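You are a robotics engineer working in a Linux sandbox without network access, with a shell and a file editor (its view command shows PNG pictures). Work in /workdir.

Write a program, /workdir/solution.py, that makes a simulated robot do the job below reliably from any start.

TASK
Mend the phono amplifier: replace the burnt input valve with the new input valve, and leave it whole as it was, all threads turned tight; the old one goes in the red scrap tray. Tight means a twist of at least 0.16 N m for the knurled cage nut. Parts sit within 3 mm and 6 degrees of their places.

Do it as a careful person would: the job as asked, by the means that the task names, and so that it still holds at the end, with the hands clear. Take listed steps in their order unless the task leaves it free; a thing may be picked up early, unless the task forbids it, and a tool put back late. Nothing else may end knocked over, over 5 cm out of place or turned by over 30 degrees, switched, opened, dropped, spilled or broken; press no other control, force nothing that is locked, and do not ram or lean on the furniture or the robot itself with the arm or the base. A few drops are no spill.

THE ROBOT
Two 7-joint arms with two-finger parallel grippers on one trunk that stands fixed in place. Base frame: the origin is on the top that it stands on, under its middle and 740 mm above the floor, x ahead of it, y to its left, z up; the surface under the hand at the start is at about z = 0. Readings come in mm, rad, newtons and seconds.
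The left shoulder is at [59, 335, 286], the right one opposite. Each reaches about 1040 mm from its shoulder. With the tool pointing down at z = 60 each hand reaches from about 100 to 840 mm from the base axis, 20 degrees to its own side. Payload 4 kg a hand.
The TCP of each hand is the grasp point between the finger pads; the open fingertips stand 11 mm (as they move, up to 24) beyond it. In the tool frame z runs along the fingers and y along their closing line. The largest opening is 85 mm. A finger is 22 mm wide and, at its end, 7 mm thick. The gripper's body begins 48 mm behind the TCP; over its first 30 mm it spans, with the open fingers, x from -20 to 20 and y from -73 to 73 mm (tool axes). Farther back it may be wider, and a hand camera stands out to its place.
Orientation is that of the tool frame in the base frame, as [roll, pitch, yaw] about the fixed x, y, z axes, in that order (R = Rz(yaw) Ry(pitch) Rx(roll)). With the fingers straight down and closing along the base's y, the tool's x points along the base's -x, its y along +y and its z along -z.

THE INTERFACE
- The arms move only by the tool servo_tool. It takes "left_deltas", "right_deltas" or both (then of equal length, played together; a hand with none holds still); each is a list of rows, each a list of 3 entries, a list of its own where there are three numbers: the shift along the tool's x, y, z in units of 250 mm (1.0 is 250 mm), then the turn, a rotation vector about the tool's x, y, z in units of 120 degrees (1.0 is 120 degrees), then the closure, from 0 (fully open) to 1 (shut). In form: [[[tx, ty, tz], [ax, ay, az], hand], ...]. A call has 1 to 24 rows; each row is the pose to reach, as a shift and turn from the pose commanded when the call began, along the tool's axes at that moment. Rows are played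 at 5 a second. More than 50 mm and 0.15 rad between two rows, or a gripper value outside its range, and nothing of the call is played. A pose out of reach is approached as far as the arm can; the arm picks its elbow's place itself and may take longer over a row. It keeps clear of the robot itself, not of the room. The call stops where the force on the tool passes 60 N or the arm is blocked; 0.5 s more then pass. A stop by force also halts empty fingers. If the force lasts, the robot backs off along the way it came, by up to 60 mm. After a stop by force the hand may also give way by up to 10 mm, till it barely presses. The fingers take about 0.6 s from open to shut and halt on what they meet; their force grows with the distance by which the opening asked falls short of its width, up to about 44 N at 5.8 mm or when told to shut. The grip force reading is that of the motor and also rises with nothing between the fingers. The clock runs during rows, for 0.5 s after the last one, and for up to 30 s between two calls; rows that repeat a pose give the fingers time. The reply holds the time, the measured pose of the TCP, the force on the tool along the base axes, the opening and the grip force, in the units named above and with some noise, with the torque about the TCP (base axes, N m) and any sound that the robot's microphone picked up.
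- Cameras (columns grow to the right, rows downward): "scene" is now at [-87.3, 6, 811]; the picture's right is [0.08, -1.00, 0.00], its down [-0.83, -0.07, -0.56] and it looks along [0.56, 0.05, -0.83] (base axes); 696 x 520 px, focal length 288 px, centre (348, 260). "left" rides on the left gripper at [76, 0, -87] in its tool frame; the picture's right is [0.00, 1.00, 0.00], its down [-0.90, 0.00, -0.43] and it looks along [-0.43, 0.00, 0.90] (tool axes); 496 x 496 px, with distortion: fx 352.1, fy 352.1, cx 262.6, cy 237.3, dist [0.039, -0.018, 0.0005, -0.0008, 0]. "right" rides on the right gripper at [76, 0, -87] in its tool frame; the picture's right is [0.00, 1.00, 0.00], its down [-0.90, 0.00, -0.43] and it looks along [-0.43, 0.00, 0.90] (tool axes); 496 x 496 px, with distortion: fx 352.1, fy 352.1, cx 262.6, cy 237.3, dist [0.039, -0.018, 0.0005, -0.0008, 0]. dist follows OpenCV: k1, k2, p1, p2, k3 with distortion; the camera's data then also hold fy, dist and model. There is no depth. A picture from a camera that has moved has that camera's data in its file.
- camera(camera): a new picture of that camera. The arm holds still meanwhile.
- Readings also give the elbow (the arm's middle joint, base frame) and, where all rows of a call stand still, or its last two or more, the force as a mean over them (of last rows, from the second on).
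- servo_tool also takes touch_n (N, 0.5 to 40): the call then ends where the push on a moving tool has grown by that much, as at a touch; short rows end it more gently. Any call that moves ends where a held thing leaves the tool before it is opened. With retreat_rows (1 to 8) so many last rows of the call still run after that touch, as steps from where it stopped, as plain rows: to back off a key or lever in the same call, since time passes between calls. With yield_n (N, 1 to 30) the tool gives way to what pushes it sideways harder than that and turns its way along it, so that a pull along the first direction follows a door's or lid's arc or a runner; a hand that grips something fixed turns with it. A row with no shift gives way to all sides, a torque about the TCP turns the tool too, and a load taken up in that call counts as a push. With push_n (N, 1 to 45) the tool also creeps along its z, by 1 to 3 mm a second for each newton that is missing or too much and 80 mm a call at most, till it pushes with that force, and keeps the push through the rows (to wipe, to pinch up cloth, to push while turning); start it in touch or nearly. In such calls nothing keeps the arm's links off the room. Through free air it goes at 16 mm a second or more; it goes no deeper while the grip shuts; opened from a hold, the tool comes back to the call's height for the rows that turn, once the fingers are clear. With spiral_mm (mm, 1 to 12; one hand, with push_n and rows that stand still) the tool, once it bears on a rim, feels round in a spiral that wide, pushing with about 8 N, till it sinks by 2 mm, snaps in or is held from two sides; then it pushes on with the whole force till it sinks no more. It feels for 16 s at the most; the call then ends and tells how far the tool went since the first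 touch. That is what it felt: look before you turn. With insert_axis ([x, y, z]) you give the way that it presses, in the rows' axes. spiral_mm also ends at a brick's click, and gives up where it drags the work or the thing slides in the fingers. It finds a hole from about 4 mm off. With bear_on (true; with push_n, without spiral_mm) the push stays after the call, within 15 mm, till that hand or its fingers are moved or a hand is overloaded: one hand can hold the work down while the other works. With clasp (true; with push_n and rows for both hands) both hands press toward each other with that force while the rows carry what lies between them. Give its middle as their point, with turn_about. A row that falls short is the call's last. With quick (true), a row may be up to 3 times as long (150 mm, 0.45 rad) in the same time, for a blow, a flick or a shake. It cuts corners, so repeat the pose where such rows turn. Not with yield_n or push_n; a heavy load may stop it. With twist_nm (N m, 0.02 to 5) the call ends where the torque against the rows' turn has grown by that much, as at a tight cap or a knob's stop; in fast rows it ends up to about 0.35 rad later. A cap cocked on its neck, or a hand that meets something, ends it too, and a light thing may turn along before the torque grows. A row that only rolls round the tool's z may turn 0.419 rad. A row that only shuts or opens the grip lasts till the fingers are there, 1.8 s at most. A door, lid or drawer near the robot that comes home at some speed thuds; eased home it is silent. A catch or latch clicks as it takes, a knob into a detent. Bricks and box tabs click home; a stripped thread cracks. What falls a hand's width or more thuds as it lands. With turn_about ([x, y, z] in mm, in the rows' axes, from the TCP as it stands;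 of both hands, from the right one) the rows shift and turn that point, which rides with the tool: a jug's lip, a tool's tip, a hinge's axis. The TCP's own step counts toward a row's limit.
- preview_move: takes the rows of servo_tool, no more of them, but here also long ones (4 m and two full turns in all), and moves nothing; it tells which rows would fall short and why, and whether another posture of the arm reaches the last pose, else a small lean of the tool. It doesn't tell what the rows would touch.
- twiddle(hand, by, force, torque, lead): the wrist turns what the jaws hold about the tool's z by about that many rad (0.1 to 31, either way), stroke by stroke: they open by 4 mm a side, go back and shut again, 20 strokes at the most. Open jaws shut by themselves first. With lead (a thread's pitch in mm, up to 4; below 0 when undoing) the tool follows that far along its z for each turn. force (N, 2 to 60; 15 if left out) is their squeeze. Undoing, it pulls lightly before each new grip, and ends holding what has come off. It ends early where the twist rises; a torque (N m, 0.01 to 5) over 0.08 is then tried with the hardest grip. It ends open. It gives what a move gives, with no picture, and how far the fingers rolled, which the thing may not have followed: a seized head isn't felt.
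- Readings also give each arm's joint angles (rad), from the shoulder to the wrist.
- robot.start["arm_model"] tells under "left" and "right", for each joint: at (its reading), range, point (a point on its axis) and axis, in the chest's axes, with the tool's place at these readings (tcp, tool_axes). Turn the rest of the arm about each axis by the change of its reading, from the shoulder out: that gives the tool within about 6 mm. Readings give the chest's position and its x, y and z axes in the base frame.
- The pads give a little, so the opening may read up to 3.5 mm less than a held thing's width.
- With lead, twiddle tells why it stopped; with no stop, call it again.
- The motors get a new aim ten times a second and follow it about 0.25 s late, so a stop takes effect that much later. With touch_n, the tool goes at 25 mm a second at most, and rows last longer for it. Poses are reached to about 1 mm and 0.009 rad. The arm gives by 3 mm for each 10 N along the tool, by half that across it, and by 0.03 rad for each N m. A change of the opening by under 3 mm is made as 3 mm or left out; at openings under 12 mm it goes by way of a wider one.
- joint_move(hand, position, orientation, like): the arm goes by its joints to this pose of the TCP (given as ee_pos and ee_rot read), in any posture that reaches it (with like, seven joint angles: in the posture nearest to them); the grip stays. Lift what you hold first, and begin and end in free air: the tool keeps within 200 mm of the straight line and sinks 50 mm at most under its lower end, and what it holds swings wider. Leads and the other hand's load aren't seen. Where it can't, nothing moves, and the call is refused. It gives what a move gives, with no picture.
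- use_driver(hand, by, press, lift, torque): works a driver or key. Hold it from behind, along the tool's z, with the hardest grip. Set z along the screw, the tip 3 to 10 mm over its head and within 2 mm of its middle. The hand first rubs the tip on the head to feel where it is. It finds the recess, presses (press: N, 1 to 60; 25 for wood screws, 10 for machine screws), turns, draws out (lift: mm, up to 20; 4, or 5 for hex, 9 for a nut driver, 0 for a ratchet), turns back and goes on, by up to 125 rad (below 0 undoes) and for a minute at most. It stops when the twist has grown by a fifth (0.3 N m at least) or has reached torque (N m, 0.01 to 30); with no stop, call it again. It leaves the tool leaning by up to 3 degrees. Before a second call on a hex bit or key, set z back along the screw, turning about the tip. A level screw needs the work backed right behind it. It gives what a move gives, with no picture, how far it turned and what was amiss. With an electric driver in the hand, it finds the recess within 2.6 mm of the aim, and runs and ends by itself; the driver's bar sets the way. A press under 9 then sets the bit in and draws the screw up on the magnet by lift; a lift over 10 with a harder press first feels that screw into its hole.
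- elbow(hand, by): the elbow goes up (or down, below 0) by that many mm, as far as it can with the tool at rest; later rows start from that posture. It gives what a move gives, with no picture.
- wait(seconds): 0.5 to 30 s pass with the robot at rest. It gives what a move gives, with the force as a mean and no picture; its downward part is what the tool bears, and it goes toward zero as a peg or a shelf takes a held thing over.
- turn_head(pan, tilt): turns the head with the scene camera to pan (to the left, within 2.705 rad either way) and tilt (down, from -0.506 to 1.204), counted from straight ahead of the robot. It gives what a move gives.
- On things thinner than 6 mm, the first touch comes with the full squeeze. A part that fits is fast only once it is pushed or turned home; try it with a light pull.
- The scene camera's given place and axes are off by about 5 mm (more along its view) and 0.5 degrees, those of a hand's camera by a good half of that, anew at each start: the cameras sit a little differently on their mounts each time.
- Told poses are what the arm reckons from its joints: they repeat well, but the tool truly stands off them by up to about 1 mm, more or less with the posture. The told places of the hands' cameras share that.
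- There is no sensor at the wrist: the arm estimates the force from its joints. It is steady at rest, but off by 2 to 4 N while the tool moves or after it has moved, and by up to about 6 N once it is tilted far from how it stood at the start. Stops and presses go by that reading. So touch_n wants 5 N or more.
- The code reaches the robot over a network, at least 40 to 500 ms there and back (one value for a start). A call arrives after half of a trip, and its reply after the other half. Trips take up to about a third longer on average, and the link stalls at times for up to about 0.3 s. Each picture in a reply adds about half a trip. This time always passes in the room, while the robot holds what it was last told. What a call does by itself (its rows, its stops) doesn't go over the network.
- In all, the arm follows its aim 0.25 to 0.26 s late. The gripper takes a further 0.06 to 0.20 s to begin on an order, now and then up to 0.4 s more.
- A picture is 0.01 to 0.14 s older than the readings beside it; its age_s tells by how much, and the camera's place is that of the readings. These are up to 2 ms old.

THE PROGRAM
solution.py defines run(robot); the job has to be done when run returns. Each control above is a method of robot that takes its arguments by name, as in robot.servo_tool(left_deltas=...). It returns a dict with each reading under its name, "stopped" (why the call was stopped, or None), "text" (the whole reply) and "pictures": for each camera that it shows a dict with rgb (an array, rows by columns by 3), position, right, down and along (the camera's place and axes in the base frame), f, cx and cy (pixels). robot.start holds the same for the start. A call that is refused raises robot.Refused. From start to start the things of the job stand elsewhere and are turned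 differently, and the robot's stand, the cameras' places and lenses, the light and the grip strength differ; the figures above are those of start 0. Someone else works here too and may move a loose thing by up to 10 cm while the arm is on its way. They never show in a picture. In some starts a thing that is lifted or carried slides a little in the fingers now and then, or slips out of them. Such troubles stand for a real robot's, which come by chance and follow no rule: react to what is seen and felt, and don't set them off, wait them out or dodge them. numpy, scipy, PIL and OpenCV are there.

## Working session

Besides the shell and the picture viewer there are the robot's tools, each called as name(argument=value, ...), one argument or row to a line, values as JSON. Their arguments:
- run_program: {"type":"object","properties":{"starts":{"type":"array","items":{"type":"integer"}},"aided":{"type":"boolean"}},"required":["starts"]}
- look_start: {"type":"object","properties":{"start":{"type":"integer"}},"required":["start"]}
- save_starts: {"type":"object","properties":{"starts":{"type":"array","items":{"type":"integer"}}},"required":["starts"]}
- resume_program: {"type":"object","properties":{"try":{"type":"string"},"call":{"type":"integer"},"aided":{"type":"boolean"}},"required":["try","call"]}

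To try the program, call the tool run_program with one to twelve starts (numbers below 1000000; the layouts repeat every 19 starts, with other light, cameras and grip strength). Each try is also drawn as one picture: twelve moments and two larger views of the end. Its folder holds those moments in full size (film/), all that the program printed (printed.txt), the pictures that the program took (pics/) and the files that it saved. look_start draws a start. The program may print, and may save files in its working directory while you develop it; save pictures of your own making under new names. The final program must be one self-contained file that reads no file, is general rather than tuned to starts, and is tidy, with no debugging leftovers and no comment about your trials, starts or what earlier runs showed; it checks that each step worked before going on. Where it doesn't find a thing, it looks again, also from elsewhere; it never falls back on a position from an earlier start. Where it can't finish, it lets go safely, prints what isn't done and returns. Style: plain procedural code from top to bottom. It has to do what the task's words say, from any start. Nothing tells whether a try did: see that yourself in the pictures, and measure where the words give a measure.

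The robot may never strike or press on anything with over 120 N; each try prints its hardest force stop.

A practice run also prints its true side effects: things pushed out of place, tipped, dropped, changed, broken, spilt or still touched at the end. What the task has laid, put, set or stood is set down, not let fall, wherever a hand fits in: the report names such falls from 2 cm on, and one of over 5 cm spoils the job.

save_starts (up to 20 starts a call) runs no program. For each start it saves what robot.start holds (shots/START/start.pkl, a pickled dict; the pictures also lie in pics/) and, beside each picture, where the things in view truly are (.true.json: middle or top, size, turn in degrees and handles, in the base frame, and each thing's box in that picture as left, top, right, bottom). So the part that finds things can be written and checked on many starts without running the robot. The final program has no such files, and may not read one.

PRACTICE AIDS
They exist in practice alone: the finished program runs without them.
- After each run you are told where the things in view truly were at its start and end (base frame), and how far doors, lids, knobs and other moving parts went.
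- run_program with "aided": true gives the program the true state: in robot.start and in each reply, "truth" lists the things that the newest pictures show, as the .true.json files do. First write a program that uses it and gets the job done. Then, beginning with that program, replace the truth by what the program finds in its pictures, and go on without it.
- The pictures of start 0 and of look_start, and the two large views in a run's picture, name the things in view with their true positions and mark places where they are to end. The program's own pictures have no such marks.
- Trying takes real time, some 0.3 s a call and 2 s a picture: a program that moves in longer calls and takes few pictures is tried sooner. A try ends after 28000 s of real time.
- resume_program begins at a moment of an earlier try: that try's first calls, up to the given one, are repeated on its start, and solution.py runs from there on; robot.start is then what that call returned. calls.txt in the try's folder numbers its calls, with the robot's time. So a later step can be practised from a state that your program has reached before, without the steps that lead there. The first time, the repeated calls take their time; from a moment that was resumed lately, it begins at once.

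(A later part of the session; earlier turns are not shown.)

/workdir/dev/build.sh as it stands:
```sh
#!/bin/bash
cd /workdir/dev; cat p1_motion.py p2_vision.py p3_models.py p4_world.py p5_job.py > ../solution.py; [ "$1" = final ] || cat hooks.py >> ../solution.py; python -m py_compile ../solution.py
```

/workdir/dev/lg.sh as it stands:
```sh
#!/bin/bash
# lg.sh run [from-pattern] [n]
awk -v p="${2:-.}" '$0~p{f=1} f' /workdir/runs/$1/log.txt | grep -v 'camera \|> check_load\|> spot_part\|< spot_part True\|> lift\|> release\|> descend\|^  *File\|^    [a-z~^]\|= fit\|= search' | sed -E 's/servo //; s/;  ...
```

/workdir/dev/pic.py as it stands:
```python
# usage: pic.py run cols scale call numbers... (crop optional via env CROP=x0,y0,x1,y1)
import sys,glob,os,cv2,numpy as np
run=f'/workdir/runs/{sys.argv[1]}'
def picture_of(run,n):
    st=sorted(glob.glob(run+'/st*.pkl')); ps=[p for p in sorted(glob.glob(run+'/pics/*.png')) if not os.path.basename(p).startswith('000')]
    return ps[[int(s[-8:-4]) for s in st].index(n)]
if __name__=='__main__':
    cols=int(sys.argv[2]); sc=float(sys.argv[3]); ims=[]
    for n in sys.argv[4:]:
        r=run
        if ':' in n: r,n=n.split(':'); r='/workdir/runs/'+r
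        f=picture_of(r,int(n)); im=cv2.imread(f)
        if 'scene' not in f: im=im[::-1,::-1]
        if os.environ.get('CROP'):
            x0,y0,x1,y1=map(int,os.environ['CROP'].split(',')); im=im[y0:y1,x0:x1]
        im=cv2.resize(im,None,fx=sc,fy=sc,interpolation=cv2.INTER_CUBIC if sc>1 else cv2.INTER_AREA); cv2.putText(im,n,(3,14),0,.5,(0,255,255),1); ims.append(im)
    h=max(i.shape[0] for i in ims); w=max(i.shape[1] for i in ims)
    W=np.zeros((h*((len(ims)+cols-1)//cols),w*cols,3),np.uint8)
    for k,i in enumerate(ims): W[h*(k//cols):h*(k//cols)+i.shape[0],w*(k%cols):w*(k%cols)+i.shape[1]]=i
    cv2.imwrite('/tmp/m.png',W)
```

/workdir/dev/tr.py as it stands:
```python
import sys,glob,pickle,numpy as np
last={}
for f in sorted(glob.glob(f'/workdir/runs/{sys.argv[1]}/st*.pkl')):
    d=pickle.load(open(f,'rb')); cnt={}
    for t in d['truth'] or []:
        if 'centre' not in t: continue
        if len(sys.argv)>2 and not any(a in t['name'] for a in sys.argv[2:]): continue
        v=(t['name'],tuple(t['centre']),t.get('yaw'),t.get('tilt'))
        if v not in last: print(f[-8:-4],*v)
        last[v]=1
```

```bash
cd /workdir/dev; ./build.sh; ls ../runs | tail -30; cat ../runs/022_start45/printed.txt | head -40; W=200 ./lg.sh 022_start45 "remove first nut" 70
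```

```text
016_start3
017_start13
018_start20
018_start21
018_start22
018_start24
018_start25
018_start27
018_start28
018_start29
018_start33
018_start34
018_start35
019_start24
020_start27
021_start27
022_start38
022_start39
022_start43
022_start44
022_start45
022_start46
022_start47
022_start48
022_start49
022_start52
022_start53
022_start54
023_start48
024_start48
Trying again: the new valve has moved
Trying again: the first nut has left the fingers
Trying again: the first nut isn't to be seen
Trying again: the first nut isn't to be seen
Trying again: the first nut isn't to be seen
Trying again: the first nut isn't to be seen
Trying again: the first nut isn't to be seen
Not done: take off the first nut, take off the second nut, take off the cage, take off the bar, take off the shield, scrap the burnt valve, fit the new valve, fit the shield, fit the bar, fit the cage, fit the second nut, fit the first nut
> remove first nut
 > stand_up first nut
 > pick first nut (right,[0,0,14][112.7,0,0]^)
  > grasp first nut right [0,0,14][112.7,0,0]^
   #194 t357 r 4  [595.8,-90.3,209.1][103.6,-46.9,0.3] F [-1.6,0.1,-0.2] Tz -0.1 w 39.2 g 0.1 q [-0.4,-0.5,-1.3] el40 
   #195 t358 joint r 0  [487.1,-107.1,209.9][107.6,-31.5,-2] F [0.3,-1,1] Tz 0.03 w 39.2 g 0.2 q [-0.4,-0.4,-1.3] el58 
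   #196 t360 joint r 0  [377.5,-123.7,209.5][110.9,-15.8,-2] F [-0.3,-0.5,1.2] Tz -0.1 w 39.2 g 0.1 q [-0.3,-0.3,-1.4] el75 
   #197 t362 joint r 0  [267.7,-139.5,209.4][114.2,-0.2,0] F [1,1.1,2.6] Tz -0.01 w 39.2 g 0.1 q [0,0,-1.9] el86 
   #198 t363 r 1  [267.8,-140.4,209.5][114.1,-0.2,0.1] F [0.8,1.9,2] Tz -0.1 w 39.2 g 0.0 q [0,0,-1.9] el86 
    = measure amp ([355.7,-137.3,0][1.5,0,0],0.94) 
    = measure first nut ([268.1,-139.7,139.9][1.5,0,0],0.90) 
    = measure first nut ([268.2,-139.9,140.4][1.5,0,0],0.90) 
    = measure first nut ([268.3,-140.2,140.9][1.5,0,0],0.90) 
    = match_seated first nut [268.2,-139.9,140.4][1.5,0,0] 
   #200 t366 r 4 {'touch_n': 9} [268.8,-139.9,154.1][114.2,0.5,-0.1] F [-0.5,-0.9,2] Tz -0.04 w 39.2 g 0.1 q [0,0,-1.9] el80 
    = measure amp ([355.7,-137.3,0][1.5,0,0],0.96) 
    = measure first nut ([268,-139.9,140.1][1.5,0,0],0.91) 
    = measure first nut ([268.1,-140,140.3][1.5,0,0],0.91) 
    = measure first nut ([267.6,-139.7,146.4][1.5,0,0],0.21) 
    = match_seated first nut [268.1,-140,140.3][1.5,0,0] 
   #202 t368 r 1  [268.5,-140.1,154.4][114.2,0.5,-0.1] F [-1.6,-1.3,1.9] Tz -0.04 w 22.0 g 41.9 q [0,0,-1.9] el80 
  < grasp [0.2,-0.5,14.2][112.7,0,0]^
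  > unscrew first nut right
   #203 t375 r 23  [268.5,-140.3,155.2][114.2,0.4,-0.2] F [0.3,0.5,1.8] Tz -0.17 w 32.4 g 0.0 q [1,-0.3,-1.5] el75 
   #204 t382 r 23  [268.9,-139.8,154.9][114.3,0.6,0] F [0.1,-0.3,1.5] Tz -0.12 w 32.4 g 0.0 q [0.8,-0.2,-1.6] el77 
   #205 t390 r 23  [268.3,-139.8,155.4][114.2,0.6,0] F [0.3,-0.1,0.5] Tz 0.01 w 32.4 g 0.0 q [0.9,-0.2,-1.6] el76 
   #206 t397 r 23  [268.7,-140,156.7][114.3,0.6,-0.2] F [0.4,0.7,1.3] Tz 0.0 w 32.4 g 0.1 q [1,-0.3,-1.5] el75 
   #207 t405 r 23  [269.3,-140.5,156.5][114.1,0.6,0.1] F [0.8,0.3,2.5] Tz -0.03 w 32.4 g 0.1 q [0.8,-0.2,-1.6] el77 
   #208 t412 r 23  [268.9,-140.7,156.8][114.3,0.6,0.1] F [0.8,0.6,1.5] Tz -0.05 w 32.8 g 0.1 q [0.9,-0.2,-1.6] el76 
   #209 t419 r 23  [269,-140.2,157.4][114.4,0.2,-0.1] F [0.2,-1.1,1.5] Tz -0.05 w 32.0 g 0.0 q [1,-0.3,-1.5] el76 
   #210 t427 r 23  [268.2,-140.2,157.9][114.1,0.4,0] F [2.1,1.5,1.5] Tz -0.14 w 32.4 g 0.1 q [0.9,-0.2,-1.6] el76 
   #211 t454 twidd r 0 {'by': -20,'lead': -0.8,'force': 30} [268.4,-141.3,164.3][24.5,-0.2,0.1] F [1.1,0.6,1.7] Tz -0.2 w 22.4 g 42.1 q [-0.2,0,2.8] el80 ['fingers rolled: -7.854','strokes: 3','stoppe
  #212 t457 r 10  [268.6,-140.9,200.2][24.5,-0.2,0.1] F [-0.6,-1.9,-1.3] Tz -0.11 w 22.4 g 41.6 q [-0.2,0,2.8] el84 
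 > stand_up first nut
  = choose_grip bar (right,[0,0,13][180,0,0]^) 
  = choose_spot bar right None 
  = choose_spot first nut right [199.8,-67.8,23.2][73.6,0,0] cpu2.0
  > set_down [199.8,-67.8,23.2][73.6,0,0]
   #214 t464 joint r 0  [245.5,-116.8,200][-41.6,-0.1,0.1] F [1.3,-0.5,1.4] Tz -0.12 w 22.4 g 41.8 q [-0.1,0,1.6] el85 
   #215 t466 joint r 0  [240.8,-110.3,200.5][-57.3,0.1,-0.1] F [0.1,0,0.8] Tz -0.2 w 0.0 g 30.1 q [-0.1,0,1.3] el85 ['heard: thud,thud','stopped (right hand): the held thing left the tool; the command
   !! Trouble the first nut has left the fingers
> recover
 #216 t468 r 1  [240.7,-110.4,200.4][-57.4,0.1,-0.3] F [0.1,0,0.8] Tz -0.2 w 14.8 g 0.0 q [-0.1,0,1.3] el84 
> find_part first nut
 > survey 0.00
  #217 t470 joint r 0  [253.7,-161.1,248.6][-100.8,0,-0.2] F [-0.4,1.1,0] Tz -0.17 w 14.8 g 0.1 q [0,0,0.7] el86 
  #218 t473 joint r 0  [269.2,-219.1,304.6][-151.4,0.1,0] F [0,-0.3,0] Tz -0.21 w 14.8 g 0.0 q [0,0,0] el80 
  #219 t474 r 1  [269.6,-219.9,303.5][-150.9,0,0] F [-1.1,-0.7,-0.2] Tz -0.04 w 84.8 g 0.1 q [0,0,0] el81 
  #221 t476 joint r 0  [332.3,-157.3,303.3][-147.8,-0.1,0] F [-0.9,1.8,0.3] Tz -0.11 w 84.8 g 0.0 q [0,0,0] el86 
  #222 t477 joint r 0  [394.9,-96.1,303.7][-144.7,-0.1,0] F [0.3,1,-0.5] Tz -0.08 w 84.8 g 0.0 q [0,0,0] el75 
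  #223 t478 r 1  [394,-96.4,303.8][-144.2,0,0] F [0.3,1.2,-0.6] Tz -0.1 w 84.8 g 0.0 q [0,0,0] el76 
  #225 t480 joint r 0  [455.6,-36.7,303.8][-143.4,-0.1,0] F [0.5,0.8,1.6] Tz -0.1 w 84.8 g 0.1 q [0,0,0] el64 
  #226 t482 joint r 0  [516.5,22,304.3][-141.9,-0.1,0] F [0.5,-0.5,1.1] Tz 0.02 w 84.8 g 0.0 q [0,0,0] el51 
  #227 t482 r 1  [517.3,21.8,302.9][-142.4,-0.1,0] F [-0.1,0.2,0.8] Tz 0.03 w 84.8 g 0.1 q [0,0,0] el51 
  #229 t484 r 3  [575.6,88.2,300.2][-140.3,17.1,0.3] F [-1.4,-1.6,2.2] Tz -0.02 w 84.8 g 0.0 q [0,0,0] el52 
  #230 t485 r 1  [575.6,87.7,298.5][-140.5,17.6,-0.1] F [-1.6,-2.3,1.3] Tz 0.07 w 84.8 g 0.1 q [0,0,0] el52 
  = measure amp ([356.1,-138.3,-0.2][2,0,0],0.94) 
  = measure tray ([594.7,155.6,0.2][43.7,0,0],0.95) 
  = measure board ([414.9,-38.1,-1.6][43.7,0,0],0.54) 
  = measure board ([414.9,-37.5,-2.8][43.7,0,0],0.61) 
 #232 t488 joint r 0  [457.1,-1.4,271.9][-139.2,11.3,0.1] F [-0.3,-1.1,2.2] Tz -0.02 w 84.8 g 0.1 q [0,0,0] el68 
 #233 t490 joint r 0  [363.3,-73,250.2][-138.3,6.3,0.2] F [1.7,0.3,1.9] Tz -0.04 w 84.8 g 0.1 q [0,0,0] el78 
 #234 t492 joint r 0  [245.7,-161.9,223.6][-137,0.2,0.1] F [2.3,0.3,2.1] Tz -0.06 w 84.8 g 0.1 q [-0.1,0,0] el86 
 #235 t492 r 1  [246.3,-161.8,223.8][-137.5,-0.3,-0.2] F [2.2,0.2,1.4] Tz -0.04 w 84.8 g 0.1 q [-0.1,0,0] el86 
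 = measure first nut ([268.5,-140.9,138.5][2,0,0],0.20) 
 = measure first nut ([268.4,-141.5,143.1][2,0,0],0.14) 
 = measure first nut ([268.3,-141.2,145.4][2,0,0],0.14) 
 = match_seated first nut None 
 #237 t498 joint r 0  [303.3,-247.6,223.4][144.5,0.1,0.1] F [0.3,0.7,2.6] Tz 0.01 w 84.8 g 0.1 q [0.1,0,-0.9] el90 
 #238 t499 r 2  [303.2,-247.3,146.3][145.2,-0.4,0.1] F [0.4,-0.8,2.7] Tz -0.02 w 84.8 g 0.0 q [0,0,-0.9] el81 
```

```bash
cd /workdir/dev; ls ../runs/022_start45 | grep -v '^st' ; ls ../runs/022_start45/film; python tr.py 022_start45 nut | tail -8;  python tr.py 022_start49 nut | tail -8; W=200 ./lg.sh 022_start49 "remove second nut" 60 | grep -v measure | tail -32; cat ../runs/022_start49/printed.txt
```

```text
calls.txt
film
film.png
log.txt
pics
printed.txt
solution.py
00_0s.png
01_53s.png
02_95s.png
03_166s.png
04_237s.png
05_375s.png
06_534s.png
07_773s.png
08_910s.png
09_1124s.png
10_1314s.png
11_1543s.png
0014 knurled cage nut (268.0, -140.0, 134.0) 2.0 0
0014 knurled cage nut (444.0, -135.0, 134.0) 2.0 0
0213 knurled cage nut (268.0, -141.0, 179.0) 46.0 0
0220 knurled cage nut (131.0, 117.0, 6.0) 87.0 180
0015 knurled cage nut (552.0, -69.0, 134.0) 103.0 0
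0015 knurled cage nut (511.0, 102.0, 134.0) 103.0 0
0159 knurled cage nut (552.0, -69.0, 179.0) 130.0 0
0164 knurled cage nut (596.0, -268.0, 41.0) -124.0 1
0169 knurled cage nut (597.0, -267.0, 17.0) -124.0 0
0189 knurled cage nut (598.0, -267.0, 17.0) -124.0 0
0189 knurled cage nut (477.0, 214.0, 23.0) -32.0 95
0195 knurled cage nut (477.0, 215.0, 22.0) -20.0 90
  < grasp [-0.2,0,13.7][11.8,0,0]^
  > unscrew second nut right
   #179 t410 r 23  [512.1,102,155][115,-0.2,-0.3] F [-0.1,0.6,-0.1] Tz -0.09 w 32.5 g 0.0 q [0.9,-0.7,-1.5] el33 
   #180 t418 r 23  [512,102.2,154.6][115,-0.2,-0.3] F [0.8,-0.3,-1] Tz 0.02 w 32.5 g 0.0 q [0.9,-0.8,-1.5] el32 
   #181 t426 r 23  [512.1,102.2,155.6][114.8,-0.1,-0.3] F [-0.3,-0.7,-0.8] Tz -0.14 w 31.9 g 0.0 q [1,-0.8,-1.5] el31 
   #182 t434 r 23  [511.8,102.2,156.3][115.1,-0.2,-0.2] F [0.8,-0.8,0.4] Tz -0.03 w 32.5 g 0.0 q [1,-0.8,-1.5] el31 
   #183 t442 r 23  [511.6,102.1,156.7][114.9,-0.1,-0.4] F [0.6,-1.6,-0.8] Tz -0.03 w 32.5 g 0.0 q [1,-0.8,-1.5] el31 
   #184 t450 r 23  [511.9,101.3,157][114.9,-0.3,-0.3] F [1.5,-0.2,-2] Tz -0.07 w 32.5 g 0.0 q [0.9,-0.7,-1.5] el34 
   #185 t459 r 23  [511.7,102.5,157.7][115,0.1,-0.4] F [0.9,-2.8,0.1] Tz -0.1 w 31.9 g 0.1 q [1,-0.8,-1.5] el32 
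   #186 t467 r 23  [511.7,102,158.2][115,-0.2,-0.3] F [0.3,0,-0.2] Tz -0.1 w 32.9 g 0.1 q [1,-0.8,-1.5] el32 
   #187 t494 twidd r 0 {'by': -20,'lead': -0.8,'force': 30} [511.5,101.7,163.9][25,-0.3,0] F [1.7,0.9,-2.2] Tz -0.25 w 23.9 g 42.8 q [-0.3,0.3,2.7] el39 ['fingers rolled: -7.854','strokes: 3','stopped
  #188 t497 r 10  [511.1,102,199.4][25,-0.3,0.1] F [0.3,-0.5,-0.3] Tz -0.2 w 0.0 g 34.4 q [-0.3,0.3,2.7] el40 ['heard: thud','stop 10 (right hand): the held thing left the tool; the commanded pose is 
   !! Trouble the second nut has left the fingers
> recover
 #190 t498 r 1  [511.2,102,199.2][25,-0.2,0] F [0.5,-0.3,-0.3] Tz -0.21 w 14.9 g 0.1 q [-0.3,0.3,2.7] el40 
 #191 t500 r 6  [511.4,101.6,239.3][25,-0.2,0] F [0.4,-0.8,-0.8] Tz -0.23 w 14.9 g 0.0 q [-0.3,0.3,2.7] el42 
> find_part second nut
 > survey 0.00
  #192 t504 joint r 0  [499.3,160.8,265.7][-51.1,2.6,11.3] F [1.1,-1,-1.9] Tz -0.09 w 14.9 g 0.0 q [0,0,1.4] el47 
  #193 t509 joint r 0  [486.4,221,291.5][-127.4,23,0.2] F [0,-1.9,-0.5] Tz -0.22 w 14.9 g 0.1 q [0,0,0] el51 
  #194 t511 r 1  [487,222.3,290.6][-127.5,22.7,-0.2] F [1,-1.1,-0.1] Tz -0.15 w 85.2 g 0.0 q [0,0,0] el51 
  #196 t513 joint r 0  [516.4,96.4,303.2][-136.9,11.3,-0.1] F [0,-0.1,0] Tz -0.16 w 85.2 g 0.0 q [0,0,0] el53 
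  #197 t514 r 1  [516.4,95.6,303.3][-136.4,11.7,0.2] F [0.6,0.1,0.3] Tz -0.1 w 85.2 g 0.1 q [0,0,0] el54 
  #199 t516 joint r 0  [562.4,-38.4,303.6][-149.5,0.3,-0.1] F [1.4,0.6,-0.7] Tz -0.09 w 85.2 g 0.0 q [0,0,0] el51 
  #200 t517 r 1  [561.5,-38.2,303.6][-149.4,-0.5,0.1] F [-0.4,0.2,-0.8] Tz -0.02 w 85.2 g 0.0 q [0,0,0] el50 
  #202 t518 joint r 0  [562.3,-142.5,304.3][-159.4,-0.2,0] F [0.3,-0.6,-1.3] Tz -0.15 w 85.2 g 0.1 q [0,0,0] el58 
  #203 t520 joint r 0  [564.2,-221,303.9][-167.3,-0.1,-0.3] F [0.9,-0.2,-0.8] Tz 0.02 w 85.2 g 0.2 q [0,0,0] el61 
  #204 t520 r 1  [564.1,-220.6,303.8][-167.2,-0.2,0.1] F [1.5,-1.2,0] Tz 0.02 w 85.2 g 0.1 q [0,0,0] el61 
 #206 t523 joint r 0  [536.2,-110.8,274][-155.9,-0.1,0] F [-0.4,-2.2,-1.9] Tz -0.06 w 85.2 g 0.1 q [0,0,0] el59 
 #207 t524 joint r 0  [516.5,-28.4,252.1][-147.3,-0.2,-0.1] F [-0.4,-1.5,-1.8] Tz 0.04 w 85.2 g 0.1 q [0,0,0] el55 
 #208 t526 joint r 0  [489.3,81.8,222.9][-136,0,-0.2] F [0.5,-2.9,-1.7] Tz -0.13 w 85.2 g 0.1 q [0,0,0] el47 
 #209 t526 r 1  [488.8,80,224.1][-136.1,0.1,0.4] F [2,-1.4,-1] Tz -0.07 w 85.2 g 0.0 q [0,0,0] el47 
Trying again: the second nut has left the fingers
Trying again: the second nut isn't to be seen
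Trying again: the second nut isn't to be seen
Trying again: the second nut isn't to be seen
Trying again: the second nut isn't to be seen
Trying again: the second nut isn't to be seen
Not done: take off the second nut, take off the cage, take off the bar, take off the shield, scrap the burnt valve, fit the new valve, fit the shield, fit the bar, fit the cage, fit the second nut, fit the first nut
```

```bash
cd /workdir/dev; python pic.py 022_start45 3 1 220 224 228 231 022_start49:189 022_start49:195; python tr.py 018_start29 nut | tail -8; python tr.py 015_start1 cage | tail
```

```text
0006 knurled cage nut (513.0, -41.0, 134.0) 156.0 0
0006 knurled cage nut (352.0, 30.0, 134.0) 156.0 0
0088 knurled cage nut (513.0, -40.0, 179.0) -106.0 0
0091 knurled cage nut (253.0, -20.0, 41.0) 64.0 1
0096 knurled cage nut (254.0, -20.0, 17.0) 64.0 0
0112 knurled cage nut (350.0, 29.0, 139.0) -138.0 0
0109 knurled cage nut (438.0, -178.0, 17.0) -55.0 0
0126 valve cage (477.0, -27.0, 94.0) 52.0 0
0126 knurled cage nut (531.0, 42.0, 179.0) 105.0 0
0128 knurled cage nut (503.0, 216.0, 42.0) -26.0 1
0133 knurled cage nut (505.0, 215.0, 17.0) -30.0 0
0141 valve cage (477.0, -27.0, 129.0) 52.0 0
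0143 valve cage (307.0, -187.0, 69.0) 44.0 0
0148 valve cage (307.0, -186.0, 46.0) 44.0 0
0251 valve cage (307.0, -186.0, 70.0) 44.0 0
0255 valve cage (219.0, -94.0, 46.0) 45.0 180
```

View /tmp/m.png

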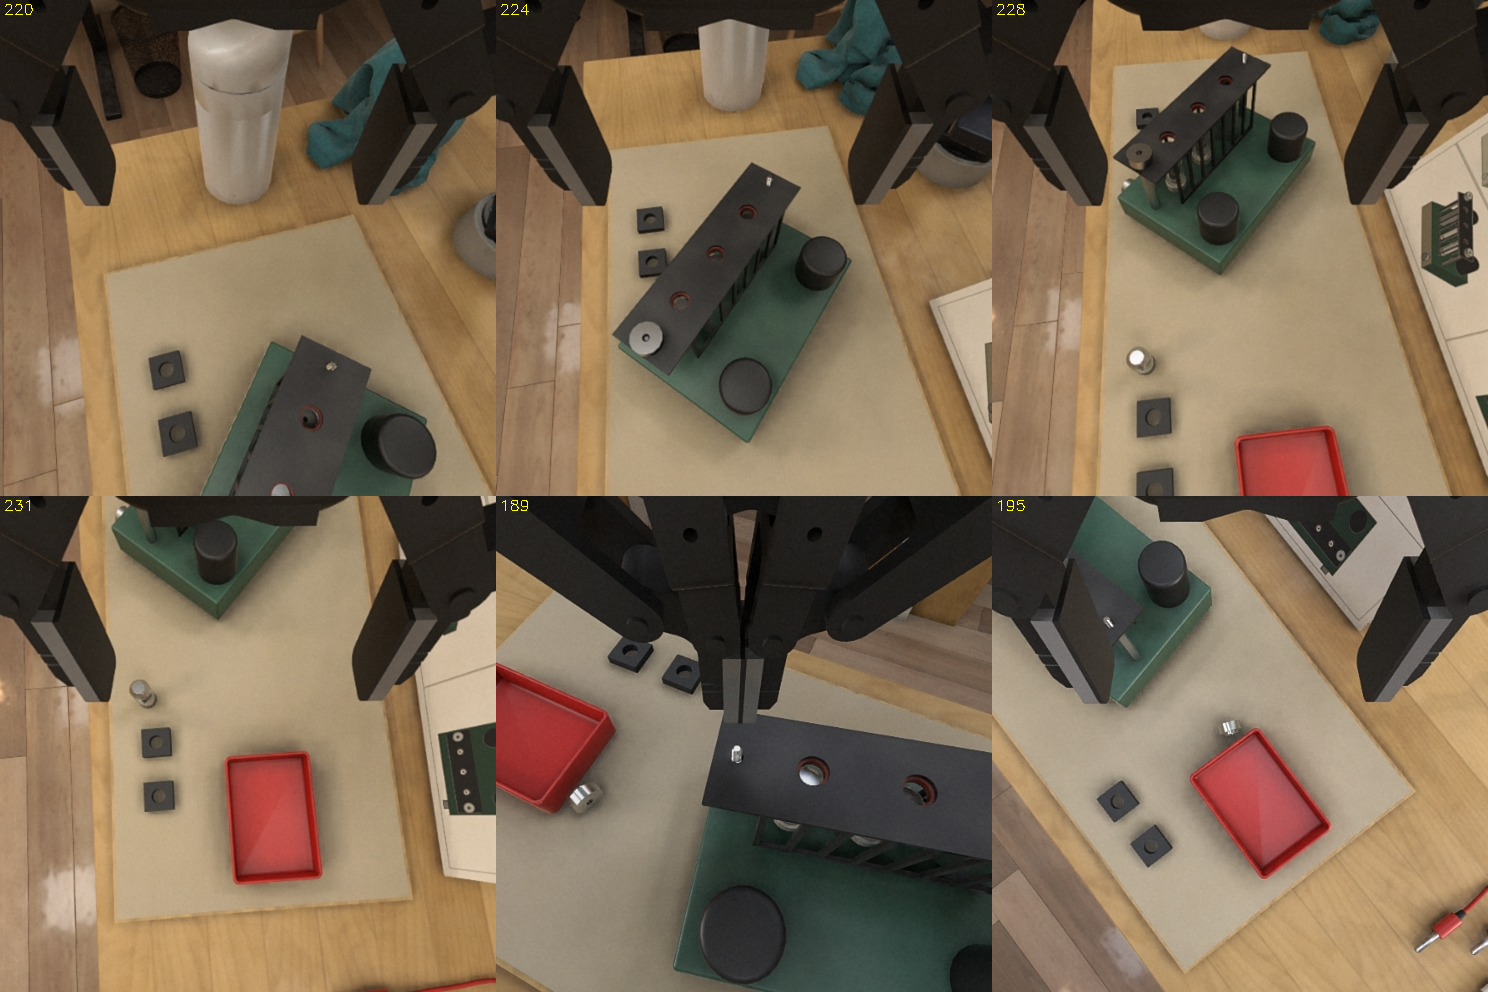

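```bash
cd /workdir/dev; W=200 ./lg.sh 022_start52 "stand_up new valve" 60; python tr.py 022_start52 valve | grep -i new
```

```text
> stand_up new valve
 = choose_grip new valve None 
 = choose_grip new valve (left,[15.9,0,-26][180,-90,180]) 
 > pick new valve (left,[15.9,0,-26][180,-90,180])
  > grasp new valve left [15.9,0,-26][180,-90,180]
   #86 t160 joint l 0  [603,-95.7,81][-143,0,0.1] F [-1.4,-0.6,-0.7] Tz 0.22 w 85.1 g 0.0 q [0,0,-1.3] el24 
   #87 t161 l 1  [602.9,-94.5,81.6][-143.1,0,0] F [-2,-0.7,0.3] Tz 0.1 w 36.7 g 0.0 q [0,0,-1.3] el25 
    = match_lying new valve [624,-79.5,10.2][-143.5,-90,0] 
   #89 t165 l 4 {'touch_n': 9} [602.2,-94.8,33.8][-143.6,0,-0.2] F [-0.3,0.9,2.7] Tz 0.13 w 36.7 g 0.4 q [0,0,-1.3] el22 ["stop 4 touch"]
    = match_lying new valve [624.4,-80.9,10.2][-146.5,-90,0] 
   !! Trouble the fingers didn't get round the new valve
> recover
 #91 t166 l 1  [602.4,-94.9,33.9][-143.6,0,-0.1] F [0.4,0.3,1.6] Tz 0.1 w 36.7 g 0.5 q [0,0,-1.3] el22 
 #92 t168 l 6  [602.3,-94.9,74.1][-143.6,0,0] F [0,1.3,0.4] Tz -0.11 w 36.7 g 0.1 q [0,0,-1.3] el24 
 > survey
  #93 t170 joint l 0  [610.8,-12.8,150.6][-161.8,1.4,1.2] F [1,0.8,0.8] Tz -0.2 w 36.7 g 0.1 q [0,0,-0.9] el37 
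  #94 t172 joint l 0  [618.7,69,228.6][180,3.6,1.3] F [-0.8,0.1,0.9] Tz -0.13 w 36.7 g 0.0 q [0,0,-0.5] el47 
  #95 t174 joint l 0  [626.8,150.4,305.8][162.2,5.8,0.2] F [-0.4,0.2,0.8] Tz -0.11 w 36.7 g 0.1 q [0,0,0] el54 
  #96 t176 l 1  [627.2,150.3,304.5][161.7,5.7,-0.2] F [-0.8,1,1.3] Tz 0.05 w 85.1 g 0.1 q [0,0,0] el53 
  #98 t177 joint l 0  [577.6,80.3,305.2][153.6,3,-0.6] F [0.6,-0.2,1.6] Tz -0.05 w 85.1 g 0.1 q [0,0,0] el54 
  #99 t178 joint l 0  [527.2,9.9,304.5][145.3,0,-0.2] F [2.4,0.1,0.4] Tz 0.0 w 85.1 g 0.0 q [0,0,0] el53 
  #100 t179 l 1  [528.5,11.7,303][145.3,0,-0.1] F [1.7,-0.4,0.7] Tz -0.02 w 85.1 g 0.0 q [0,0,0] el53 
  #102 t181 joint l 0  [464.9,-51.7,303.3][136.3,-0.1,0.1] F [2.7,-0.5,0.7] Tz -0.05 w 85.1 g 0.0 q [0,0,0] el55 
  #103 t182 joint l 0  [401.6,-115.7,304][127.5,0,0] F [-0.9,2.2,2.7] Tz -0.02 w 85.1 g 0.0 q [0,0,0] el54 
  #104 t183 l 1  [401.9,-115.3,304.1][127,0,0.1] F [-0.8,2.7,2.5] Tz -0.01 w 85.1 g 0.1 q [0,0,0] el54 
  #106 t185 joint l 0  [326.4,-188.8,304.2][117.5,0.2,-0.2] F [-1.5,0,1.9] Tz -0.08 w 85.1 g 0.1 q [0,0,0] el50 
  #107 t186 joint l 0  [270.6,-243.4,303.5][110.1,-0.1,-0.2] F [1.3,0.4,0.6] Tz 0.02 w 85.1 g 0.1 q [0,0,0] el45 
  #108 t187 l 1  [271.1,-242.6,305][110.1,0.1,-0.1] F [2.3,-0.2,0] Tz -0.07 w 85.1 g 0.0 q [0,0,0] el45 
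  = measure amp ([347,-143,-0.1][8,0,0],0.93) 
  = measure tray ([601,177.7,0][45,0,0],0.96) 
  = measure board ([425.2,-19.4,-1.5][44.9,0,0],0.66) 
  = measure board ([425.4,-19.1,-2.4][44.9,0,0],0.77) 
> stand_up new valve
 = choose_grip new valve None 
 = choose_grip new valve (left,[18.1,0,-30.5][0,-72.8,0]) 
 > pick new valve (left,[18.1,0,-30.5][0,-72.8,0])
  > grasp new valve left [18.1,0,-30.5][0,-72.8,0]
   #110 t190 joint l 0  [382.7,-194,304.9][146.4,2.5,-5.4] F [-1.1,-0.9,1.2] Tz -0.05 w 85.1 g 0.1 q [0.1,0.1,-0.5] el44 
   #111 t192 joint l 0  [474.8,-154.3,304.8][176.6,9,-6.6] F [-2.6,0,-0.1] Tz 0.08 w 85.1 g 0.0 q [0.1,0.1,-0.8] el40 
   #112 t195 joint l 0  [585.3,-106.8,255.9][-146.4,16.9,0] F [-0.2,-0.9,-0.3] Tz 0.11 w 85.1 g 0.1 q [0.2,0.1,-1.3] el33 
   #113 t197 l 5  [586.4,-105.7,81.1][-146.5,17.4,0] F [0.6,2.3,1] Tz 0.08 w 36.4 g 0.0 q [0.2,0.2,-1.5] el29 
    = match_lying new valve [624.5,-79.3,10.2][-143.5,-90,0] 
   #115 t200 l 4 {'touch_n': 9} [597.9,-98.9,36.5][-143.8,17.4,-0.1] F [-1.2,0.4,2.5] Tz 0.35 w 36.4 g 0.4 q [0.2,0.2,-1.5] el24 ["stop 4 touch"]
    = match_lying new valve [624.6,-78.7,10.2][-143.5,-90,0] 
   !! Trouble the fingers didn't get round the new valve
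> recover
 #117 t202 l 1  [598.1,-99.1,36.5][-143.8,17.4,0] F [-0.7,0.1,1.8] Tz 0.35 w 36.4 g 0.5 q [0.2,0.2,-1.5] el24 
 #118 t204 l 6  [598.4,-98.9,76.6][-143.8,17.4,0.1] F [1.5,-0.3,2.9] Tz 0.0 w 36.4 g 0.0 q [0.2,0.2,-1.5] el27 
 > survey
  #119 t206 joint l 0  [607.1,-16.7,152.1][-162.3,12.5,-2.5] F [-1.8,2.2,0.7] Tz -0.12 w 36.4 g 0.0 q [0.1,0.2,-1] el40 
  #120 t208 joint l 0  [615.6,66,228.8][179.7,8.2,-2.4] F [0.5,0.3,-0.3] Tz -0.05 w 36.4 g 0.1 q [0,0.1,-0.5] el49 
  #121 t210 joint l 0  [624.6,148,305.5][161.7,5.6,0.3] F [1.2,0.3,0.2] Tz -0.1 w 36.4 g 0.1 q [0,0,0] el54 
  #122 t211 l 1  [624,147.8,305.2][161.8,5.8,-0.1] F [0.8,0.6,-0.4] Tz -0.04 w 85.1 g 0.1 q [0,0,0] el54 
  #124 t213 joint l 0  [574.6,77.8,304.6][153.4,2.7,-0.8] F [-2.1,-0.7,-0.2] Tz 0.09 w 85.1 g 0.1 q [0,0,0] el54 
  #125 t215 joint l 0  [525.5,9,303.6][145,0.1,0.1] F [0.7,1.3,0.3] Tz -0.01 w 85.1 g 0.1 q [0,0,0] el53 
  #126 t216 l 1  [524.3,7.3,304.1][145,0.1,0.1] F [0.2,1.6,0.3] Tz -0.05 w 85.1 g 0.0 q [0,0,0] el53 
  #128 t217 joint l 0  [462.1,-54.7,303.9][135.8,0,-0.1] F [1.3,-0.1,0.7] Tz 0.02 w 85.1 g 0.1 q [0,0,0] el55 
  #129 t218 joint l 0  [399.1,-117.6,303.3][126.9,-0.1,0] F [-0.4,2,0] Tz 0.09 w 85.1 g 0.0 q [0,0,0] el54 
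  #130 t219 l 1  [398.4,-118,304.4][126.9,-0.1,0] F [-0.1,0.8,-0.1] Tz 0.05 w 85.1 g 0.1 q [0,0,0] el54 
  #132 t221 joint l 0  [324.1,-190.8,303.6][117.3,-0.2,0] F [1,-0.4,1.5] Tz -0.08 w 85.1 g 0.0 q [0,0,0] el50 
0013 new input valve (604.0, -96.0, 10.0) 128.0 90
```

```bash
cd /workdir/dev; python pic.py 022_start52 3 1 88 90 116; grep -n "=" ../runs/022_start52/log.txt | grep -v "fit\|search" | head -40 | cut -c1-150 | tail -22
```

```text
235:  = measure tray ([601.1, 177.9, 0.0][45.0, -0.0, 0.0],0.95) 
237:  = measure board ([428.0, -16.5, -1.8][45.0, -0.0, 0.0],0.77) 
239:  = measure board ([428.0, -16.5, -2.8][45.0, -0.0, 0.0],0.84) 
241: = choose_grip new valve None 
242: = choose_grip new valve (left,[15.9, 0.0, -26.0][180.0, -90.0, 180.0]) 
254:    = match_lying new valve [623.8, -79.6, 10.2][-143.5, -90.0, 0.0] 
261:    = match_lying new valve [624.0, -80.8, 10.2][-146.5, -90.0, 0.0] 
285:  = measure amp ([346.8, -143.0, -0.3][8.0, -0.0, 0.0],0.93) 
288:  = measure tray ([601.0, 177.9, 0.1][45.0, -0.0, 0.0],0.96) 
290:  = measure board ([428.0, -16.6, -1.8][45.0, -0.0, 0.0],0.73) 
292:  = measure board ([427.9, -16.5, -2.8][45.0, -0.0, 0.0],0.81) 
294: = choose_grip new valve None 
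295: = choose_grip new valve (left,[18.1, 0.0, -30.5][0.0, -72.8, 0.0]) 
307:    = match_lying new valve [624.5, -79.0, 10.2][-143.5, -90.0, 0.0] 
314:    = match_lying new valve [624.4, -78.9, 10.2][-143.5, -90.0, 0.0] 
338:  = measure amp ([347.0, -143.0, -0.1][8.0, -0.0, 0.0],0.95) 
341:  = measure tray ([601.0, 177.8, 0.0][45.0, -0.0, 0.0],0.95) 
343:  = measure board ([428.1, -16.6, -1.8][45.0, -0.0, 0.0],0.73) 
345:  = measure board ([428.0, -16.4, -2.8][45.0, -0.0, 0.0],0.81) 
347: = choose_grip new valve None 
348: = choose_grip new valve (left,[15.9, 0.0, -26.0][180.0, -90.0, 180.0]) 
360:    = match_lying new valve [624.1, -79.8, 10.2][-143.5, -90.0, 0.0] 
```

View /tmp/m.png

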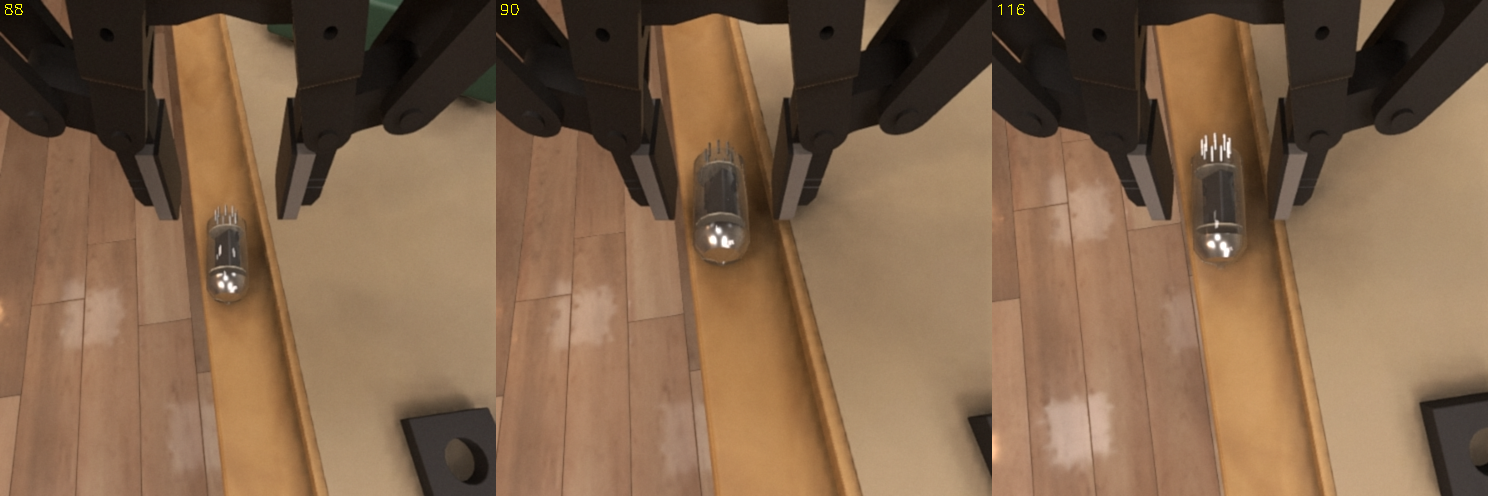

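```bash
cd /workdir/dev; W=170 ./lg.sh 022_start38 "stand_up new valve" 400 | grep -v "#[0-9]\|measure" | head -70; python tr.py 022_start38 "new input"
```

```text
> stand_up new valve
 = choose_grip new valve None 
 = choose_grip new valve (left,[15.9,0,-26][180,-90,180]) 
 > pick new valve (left,[15.9,0,-26][180,-90,180])
  > grasp new valve left [15.9,0,-26][180,-90,180]
    = match_lying new valve [597.5,49.6,21.2][155,-90,0] 
    = match_lying new valve [595.4,47.2,21.2][150,-90,0] 
  < grasp [16.6,0,-25.4][180,-90,180]
 = choose_spot new valve left [473,172.3,21.2][43.9,-90,0] cpu2.8
 > set_down [473,172.3,21.2][43.9,-90,0]
  < descend 1.97
  = match_lying new valve [473.7,172.8,21.2][43.5,-90,0] 
 = choose_grip new valve (right,[16.5,0,-15.1][180,-44.2,0]^) 
 > pick new valve (right,[16.5,0,-15.1][180,-44.2,0]^)
  > grasp new valve right [16.5,0,-15.1][180,-44.2,0]^
    = match_lying new valve [505.7,201.4,21.2][-141,-90,0] 
   !! Trouble the new valve has moved
> recover
 > survey
> stand_up new valve
 = choose_grip new valve None 
 = choose_grip new valve (right,[15.9,0,-26][180,-90,180]) 
 > pick new valve (right,[15.9,0,-26][180,-90,180])
  > grasp new valve right [15.9,0,-26][180,-90,180]
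    = match_lying new valve [515.1,211.4,21.2][-136.5,-90,0] 
   !! Trouble the new valve has moved
> recover
 > survey
> stand_up new valve
 = choose_grip new valve None 
 = choose_grip new valve (right,[15.9,0,-26][180,-90,180]) 
 > pick new valve (right,[15.9,0,-26][180,-90,180])
  > grasp new valve right [15.9,0,-26][180,-90,180]
    = match_lying new valve [513.3,214.1,21.2][-133.5,-90,0] 
    = match_lying new valve [514.2,212.5,21.2][-136.5,-90,0] 
  < grasp [15.8,0,-25.4][180,-90,180]
 = choose_spot new valve right None cpu1.9
 = choose_spot new valve right [304.6,-159,21.2][-90.9,-90,0] cpu1.6
 > set_down [304.6,-159,21.2][-90.9,-90,0]
  < descend -1.54
  = match_lying new valve [303.3,-212.3,21.2][86.5,-90,0] 
 = choose_grip new valve None 
 = choose_grip new valve (right,[15.9,0,-26][-63.4,90,116.6]) 
 > pick new valve (right,[15.9,0,-26][-63.4,90,116.6])
  > grasp new valve right [15.9,0,-26][-63.4,90,116.6]
    = match_lying new valve [302.9,-212.8,21.2][86.5,-90,0] 
    = match_lying new valve [303.2,-212.8,21.2][88,-90,0] 
  < grasp [15.2,0,-25.5][-63.4,90,116.6]
 = choose_spot new valve right None cpu2.6
 = choose_spot new valve right [308.8,-56,21.2][164.1,-90,0] cpu2.6
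 > set_down [308.8,-56,21.2][164.1,-90,0]
  < descend 0.09
  = match_lying new valve [309.4,-53.7,21.2][168.5,-90,0] 
 = choose_grip new valve None 
 = choose_grip new valve (right,[15.9,0,-26][-63.4,90,116.6]) 
 > pick new valve (right,[15.9,0,-26][-63.4,90,116.6])
  > grasp new valve right [15.9,0,-26][-63.4,90,116.6]
    = match_lying new valve [309,-53.2,21.2][168.5,-90,0] 
    = match_lying new valve [310.7,-55.2,21.2][165,-90,0] 
  < grasp [16.9,0,-25.7][-63.4,90,116.6]
 = choose_spot new valve right None cpu2.5
 = choose_spot new valve right [308.8,-56,21.2][164.1,-90,0] cpu1.4
 > set_down [308.8,-56,21.2][164.1,-90,0]
  < descend -0.23
  = match_lying new valve [309.4,-53.7,21.2][168.5,-90,0] 
 = choose_grip new valve None 
 = choose_grip new valve (right,[15.9,0,-26][-63.4,90,116.6]) 
 > pick new valve (right,[15.9,0,-26][-63.4,90,116.6])
  > grasp new valve right [15.9,0,-26][-63.4,90,116.6]
    = match_lying new valve [309.1,-53.7,21.2][168.5,-90,0] 
0013 new input valve (574.0, 61.0, 21.0) 63.0 92
0098 new input valve (573.0, 62.0, 47.0) 66.0 92
0103 new input valve (491.0, 191.0, 46.0) -46.0 92
0108 new input valve (493.0, 192.0, 21.0) -46.0 92
0175 new input valve (492.0, 192.0, 46.0) -43.0 92
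0181 new input valve (304.0, -186.0, 48.0) -2.0 85
0186 new input valve (305.0, -186.0, 21.0) 0.0 92
0194 new input valve (305.0, -187.0, 47.0) -4.0 92
0198 new input valve (284.0, -49.0, 46.0) 74.0 92
0203 new input valve (285.0, -48.0, 21.0) 75.0 92
0211 new input valve (285.0, -49.0, 46.0) 79.0 92
0214 new input valve (285.0, -50.0, 46.0) 75.0 92
0219 new input valve (285.0, -49.0, 21.0) 74.0 92
0227 new input valve (285.0, -48.0, 46.0) 79.0 92
0230 new input valve (285.0, -50.0, 45.0) 74.0 92
0235 new input valve (286.0, -48.0, 21.0) 74.0 92
0243 new input valve (286.0, -48.0, 46.0) 79.0 91
0245 new input valve (286.0, -48.0, 86.0) 79.0 91
0249 new input valve (283.0, -212.0, 288.0) -61.0 91
0253 new input valve (406.0, -88.0, 288.0) -54.0 92
0257 new input valve (528.0, 32.0, 288.0) -52.0 91
0260 new input valve (589.0, 101.0, 283.0) -46.0 109
0264 new input valve (478.0, 177.0, 46.0) -46.0 92
0269 new input valve (478.0, 178.0, 21.0) -45.0 92
0279 new input valve (477.0, 178.0, 46.0) -45.0 92
0284 new input valve (586.0, -49.0, 61.0) -179.0 3
0289 new input valve (586.0, -49.0, 37.0) -179.0 0
0308 new input valve (586.0, -50.0, 37.0) -179.0 0
0441 new input valve (586.0, -50.0, 63.0) -179.0 1
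0446 new input valve (444.0, -116.0, 136.0) -85.0 0
0448 new input valve (444.0, -114.0, 95.0) -85.0 0
0453 new input valve (444.0, -115.0, 81.0) -85.0 1
0552 new input valve (444.0, -115.0, 81.0) -85.0 0
0583 new input valve (443.0, -115.0, 81.0) -85.0 0
```

```bash
cd /workdir/dev; grep -B8 -A3 "Trouble" ../runs/022_start47/log.txt | grep -v "= fit" | cut -c1-260; echo; grep -B14 -A1 "Trouble" ../runs/022_start53/log.txt | grep -v "= fit" | cut -c1-200;  python tr.py 022_start53 "bar"
```

```text
 > spot_part (view) new valve
  = measure new valve ([408.1, 134.8, 63.1][-88.4, -0.0, 0.0],0.64) 
> remove first nut
 > stand_up first nut
 > pick first nut (right,[0.0, 0.0, 14.0][24.0, -0.0, 0.0]^)
  > grasp first nut right [0.0, 0.0, 14.0][24.0, -0.0, 0.0]^
   #166 t300 servo l 8  [408.1, 81.3, 384.1][92.1, -43.4, -0.6] F [-2.5, -1.2, -3.8] Tz -0.27 w 36.4 g 0.1 q [1.0, 0.1, 1.2] el44 ['left hand out of reach, approached as far as the arm can: row 8 (row 8: joint 6 at its end (1 is at the shoulder); short by 16.0
   !! Trouble the left hand didn't get where it was sent (None)
> recover
 #167 t301 servo l 1  [408.1, 81.5, 384.1][92.1, -43.4, -0.6] F [-2.6, -1.4, -3.8] Tz -0.27 w 36.4 g 0.1 q [1.0, 0.1, 1.2] el44 
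 > survey

  > grasp bar right [0.0, 0.0, 13.0][180.0, -0.0, 0.0]^
   #330 t697 servo r 1  [350.6, -113.9, 187.5][-168.9, 1.3, -0.5] F [0.9, 1.2, -2.2] Tz -0.12 w 42.3 g 0.0 q [0.0, -0.0, -0.4] el75 
   #331 t699 joint r 0  [372.6, -11.6, 187.6][-153.3, 0.6, -0.0] F [-0.1, -0.2, -0.1] Tz -0.07 w 42.3 g 0.1 q [-0.0, 0.0, -0.3] el65 
   #332 t701 joint r 0  [399.9, 116.7, 187.3][-133.2, -0.0, -0.2] F [0.4, 1.6, 0.5] Tz 0.03 w 42.3 g 0.1 q [-0.0, 0.0, -0.1] el50 
   #333 t702 servo r 3  [400.9, 116.3, 91.7][-133.8, -0.0, 0.1] F [0.5, -1.7, 1.6] Tz 0.06 w 42.3 g 0.1 q [-0.0, 0.0, -0.1] el44 
   #334 camera right
   > spot_part (view) bar
    = measure bar ([400.4, 116.3, 23.4][46.6, -0.0, 0.0],0.94) 
   #335 t705 servo r 4 {'touch_n': 9} [400.4, 116.8, 36.7][-133.3, 0.1, 0.1] F [0.3, 2.0, 2.5] Tz 0.07 w 42.3 g 0.0 q [-0.0, 0.0, -0.1] el39 
   #336 camera right
   > spot_part (view) bar
    = measure bar ([400.5, 117.1, 23.4][45.6, -0.0, 0.0],0.06) 
    !! Trouble the bar isn't where it was
> recover
0015 valve retainer bar (400.0, -102.0, 119.0) 12.0 0
0231 valve retainer bar (399.0, -102.0, 155.0) 12.0 0
0236 valve retainer bar (400.0, 116.0, 39.0) 47.0 0
0241 valve retainer bar (400.0, 116.0, 17.0) 47.0 0
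0336 valve retainer bar (442.0, 177.0, 17.0) 49.0 0
0373 valve retainer bar (441.0, 177.0, 42.0) 49.0 0
0379 valve retainer bar (400.0, -103.0, 164.0) 13.0 0
0381 valve retainer bar (399.0, -102.0, 139.0) 12.0 0
0405 valve retainer bar (400.0, -103.0, 119.0) 12.0 0
```

```bash
cd /workdir/dev; grep -n "camera\|match_lying" ../runs/022_start38/log.txt | grep -B1 match_lying | cut -c1-110 | head -50
```

```text
131: #89 camera left
135: = match_lying new valve [597.6, 50.4, 21.2][158.0, -90.0, 0.0] 
145:   #93 camera left
150:    = match_lying new valve [597.5, 49.6, 21.2][155.0, -90.0, 0.0] 
152:   #95 camera left
157:    = match_lying new valve [595.4, 47.2, 21.2][150.0, -90.0, 0.0] 
--
218: #108 camera left
223:  = match_lying new valve [473.7, 172.8, 21.2][43.5, -90.0, 0.0] 
240:   #122 camera right
245:    = match_lying new valve [505.7, 201.4, 21.2][-141.0, -90.0, 0.0] 
--
286:   #146 camera right
291:    = match_lying new valve [515.1, 211.4, 21.2][-136.5, -90.0, 0.0] 
--
332:   #170 camera right
337:    = match_lying new valve [513.3, 214.1, 21.2][-133.5, -90.0, 0.0] 
339:   #172 camera right
344:    = match_lying new valve [514.2, 212.5, 21.2][-136.5, -90.0, 0.0] 
--
407: #186 camera right
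412:  = match_lying new valve [303.3, -212.3, 21.2][86.5, -90.0, 0.0] 
419:   #189 camera right
424:    = match_lying new valve [302.9, -212.8, 21.2][86.5, -90.0, 0.0] 
426:   #191 camera right
431:    = match_lying new valve [303.2, -212.8, 21.2][88.0, -90.0, 0.0] 
--
492: #203 camera right
497:  = match_lying new valve [309.4, -53.7, 21.2][168.5, -90.0, 0.0] 
504:   #206 camera right
509:    = match_lying new valve [309.0, -53.2, 21.2][168.5, -90.0, 0.0] 
511:   #208 camera right
516:    = match_lying new valve [310.7, -55.2, 21.2][165.0, -90.0, 0.0] 
--
576: #219 camera right
581:  = match_lying new valve [309.4, -53.7, 21.2][168.5, -90.0, 0.0] 
588:   #222 camera right
593:    = match_lying new valve [309.1, -53.7, 21.2][168.5, -90.0, 0.0] 
595:   #224 camera right
600:    = match_lying new valve [309.8, -55.8, 21.2][163.5, -90.0, 0.0] 
--
660: #235 camera right
665:  = match_lying new valve [310.5, -53.2, 21.2][168.5, -90.0, 0.0] 
672:   #238 camera right
677:    = match_lying new valve [310.5, -53.3, 21.2][168.5, -90.0, 0.0] 
679:   #240 camera right
684:    = match_lying new valve [311.1, -55.4, 21.2][163.5, -90.0, 0.0] 
--
795: #269 camera right
800:  = match_lying new valve [459.1, 159.9, 21.2][45.0, -90.0, 0.0] 
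```

```bash
cd /workdir/dev; CROP=130,100,370,340 python pic.py 022_start38 5 1.25 93 108 122 146 170 172 186 189 203 269
```

```text
(no output)
```

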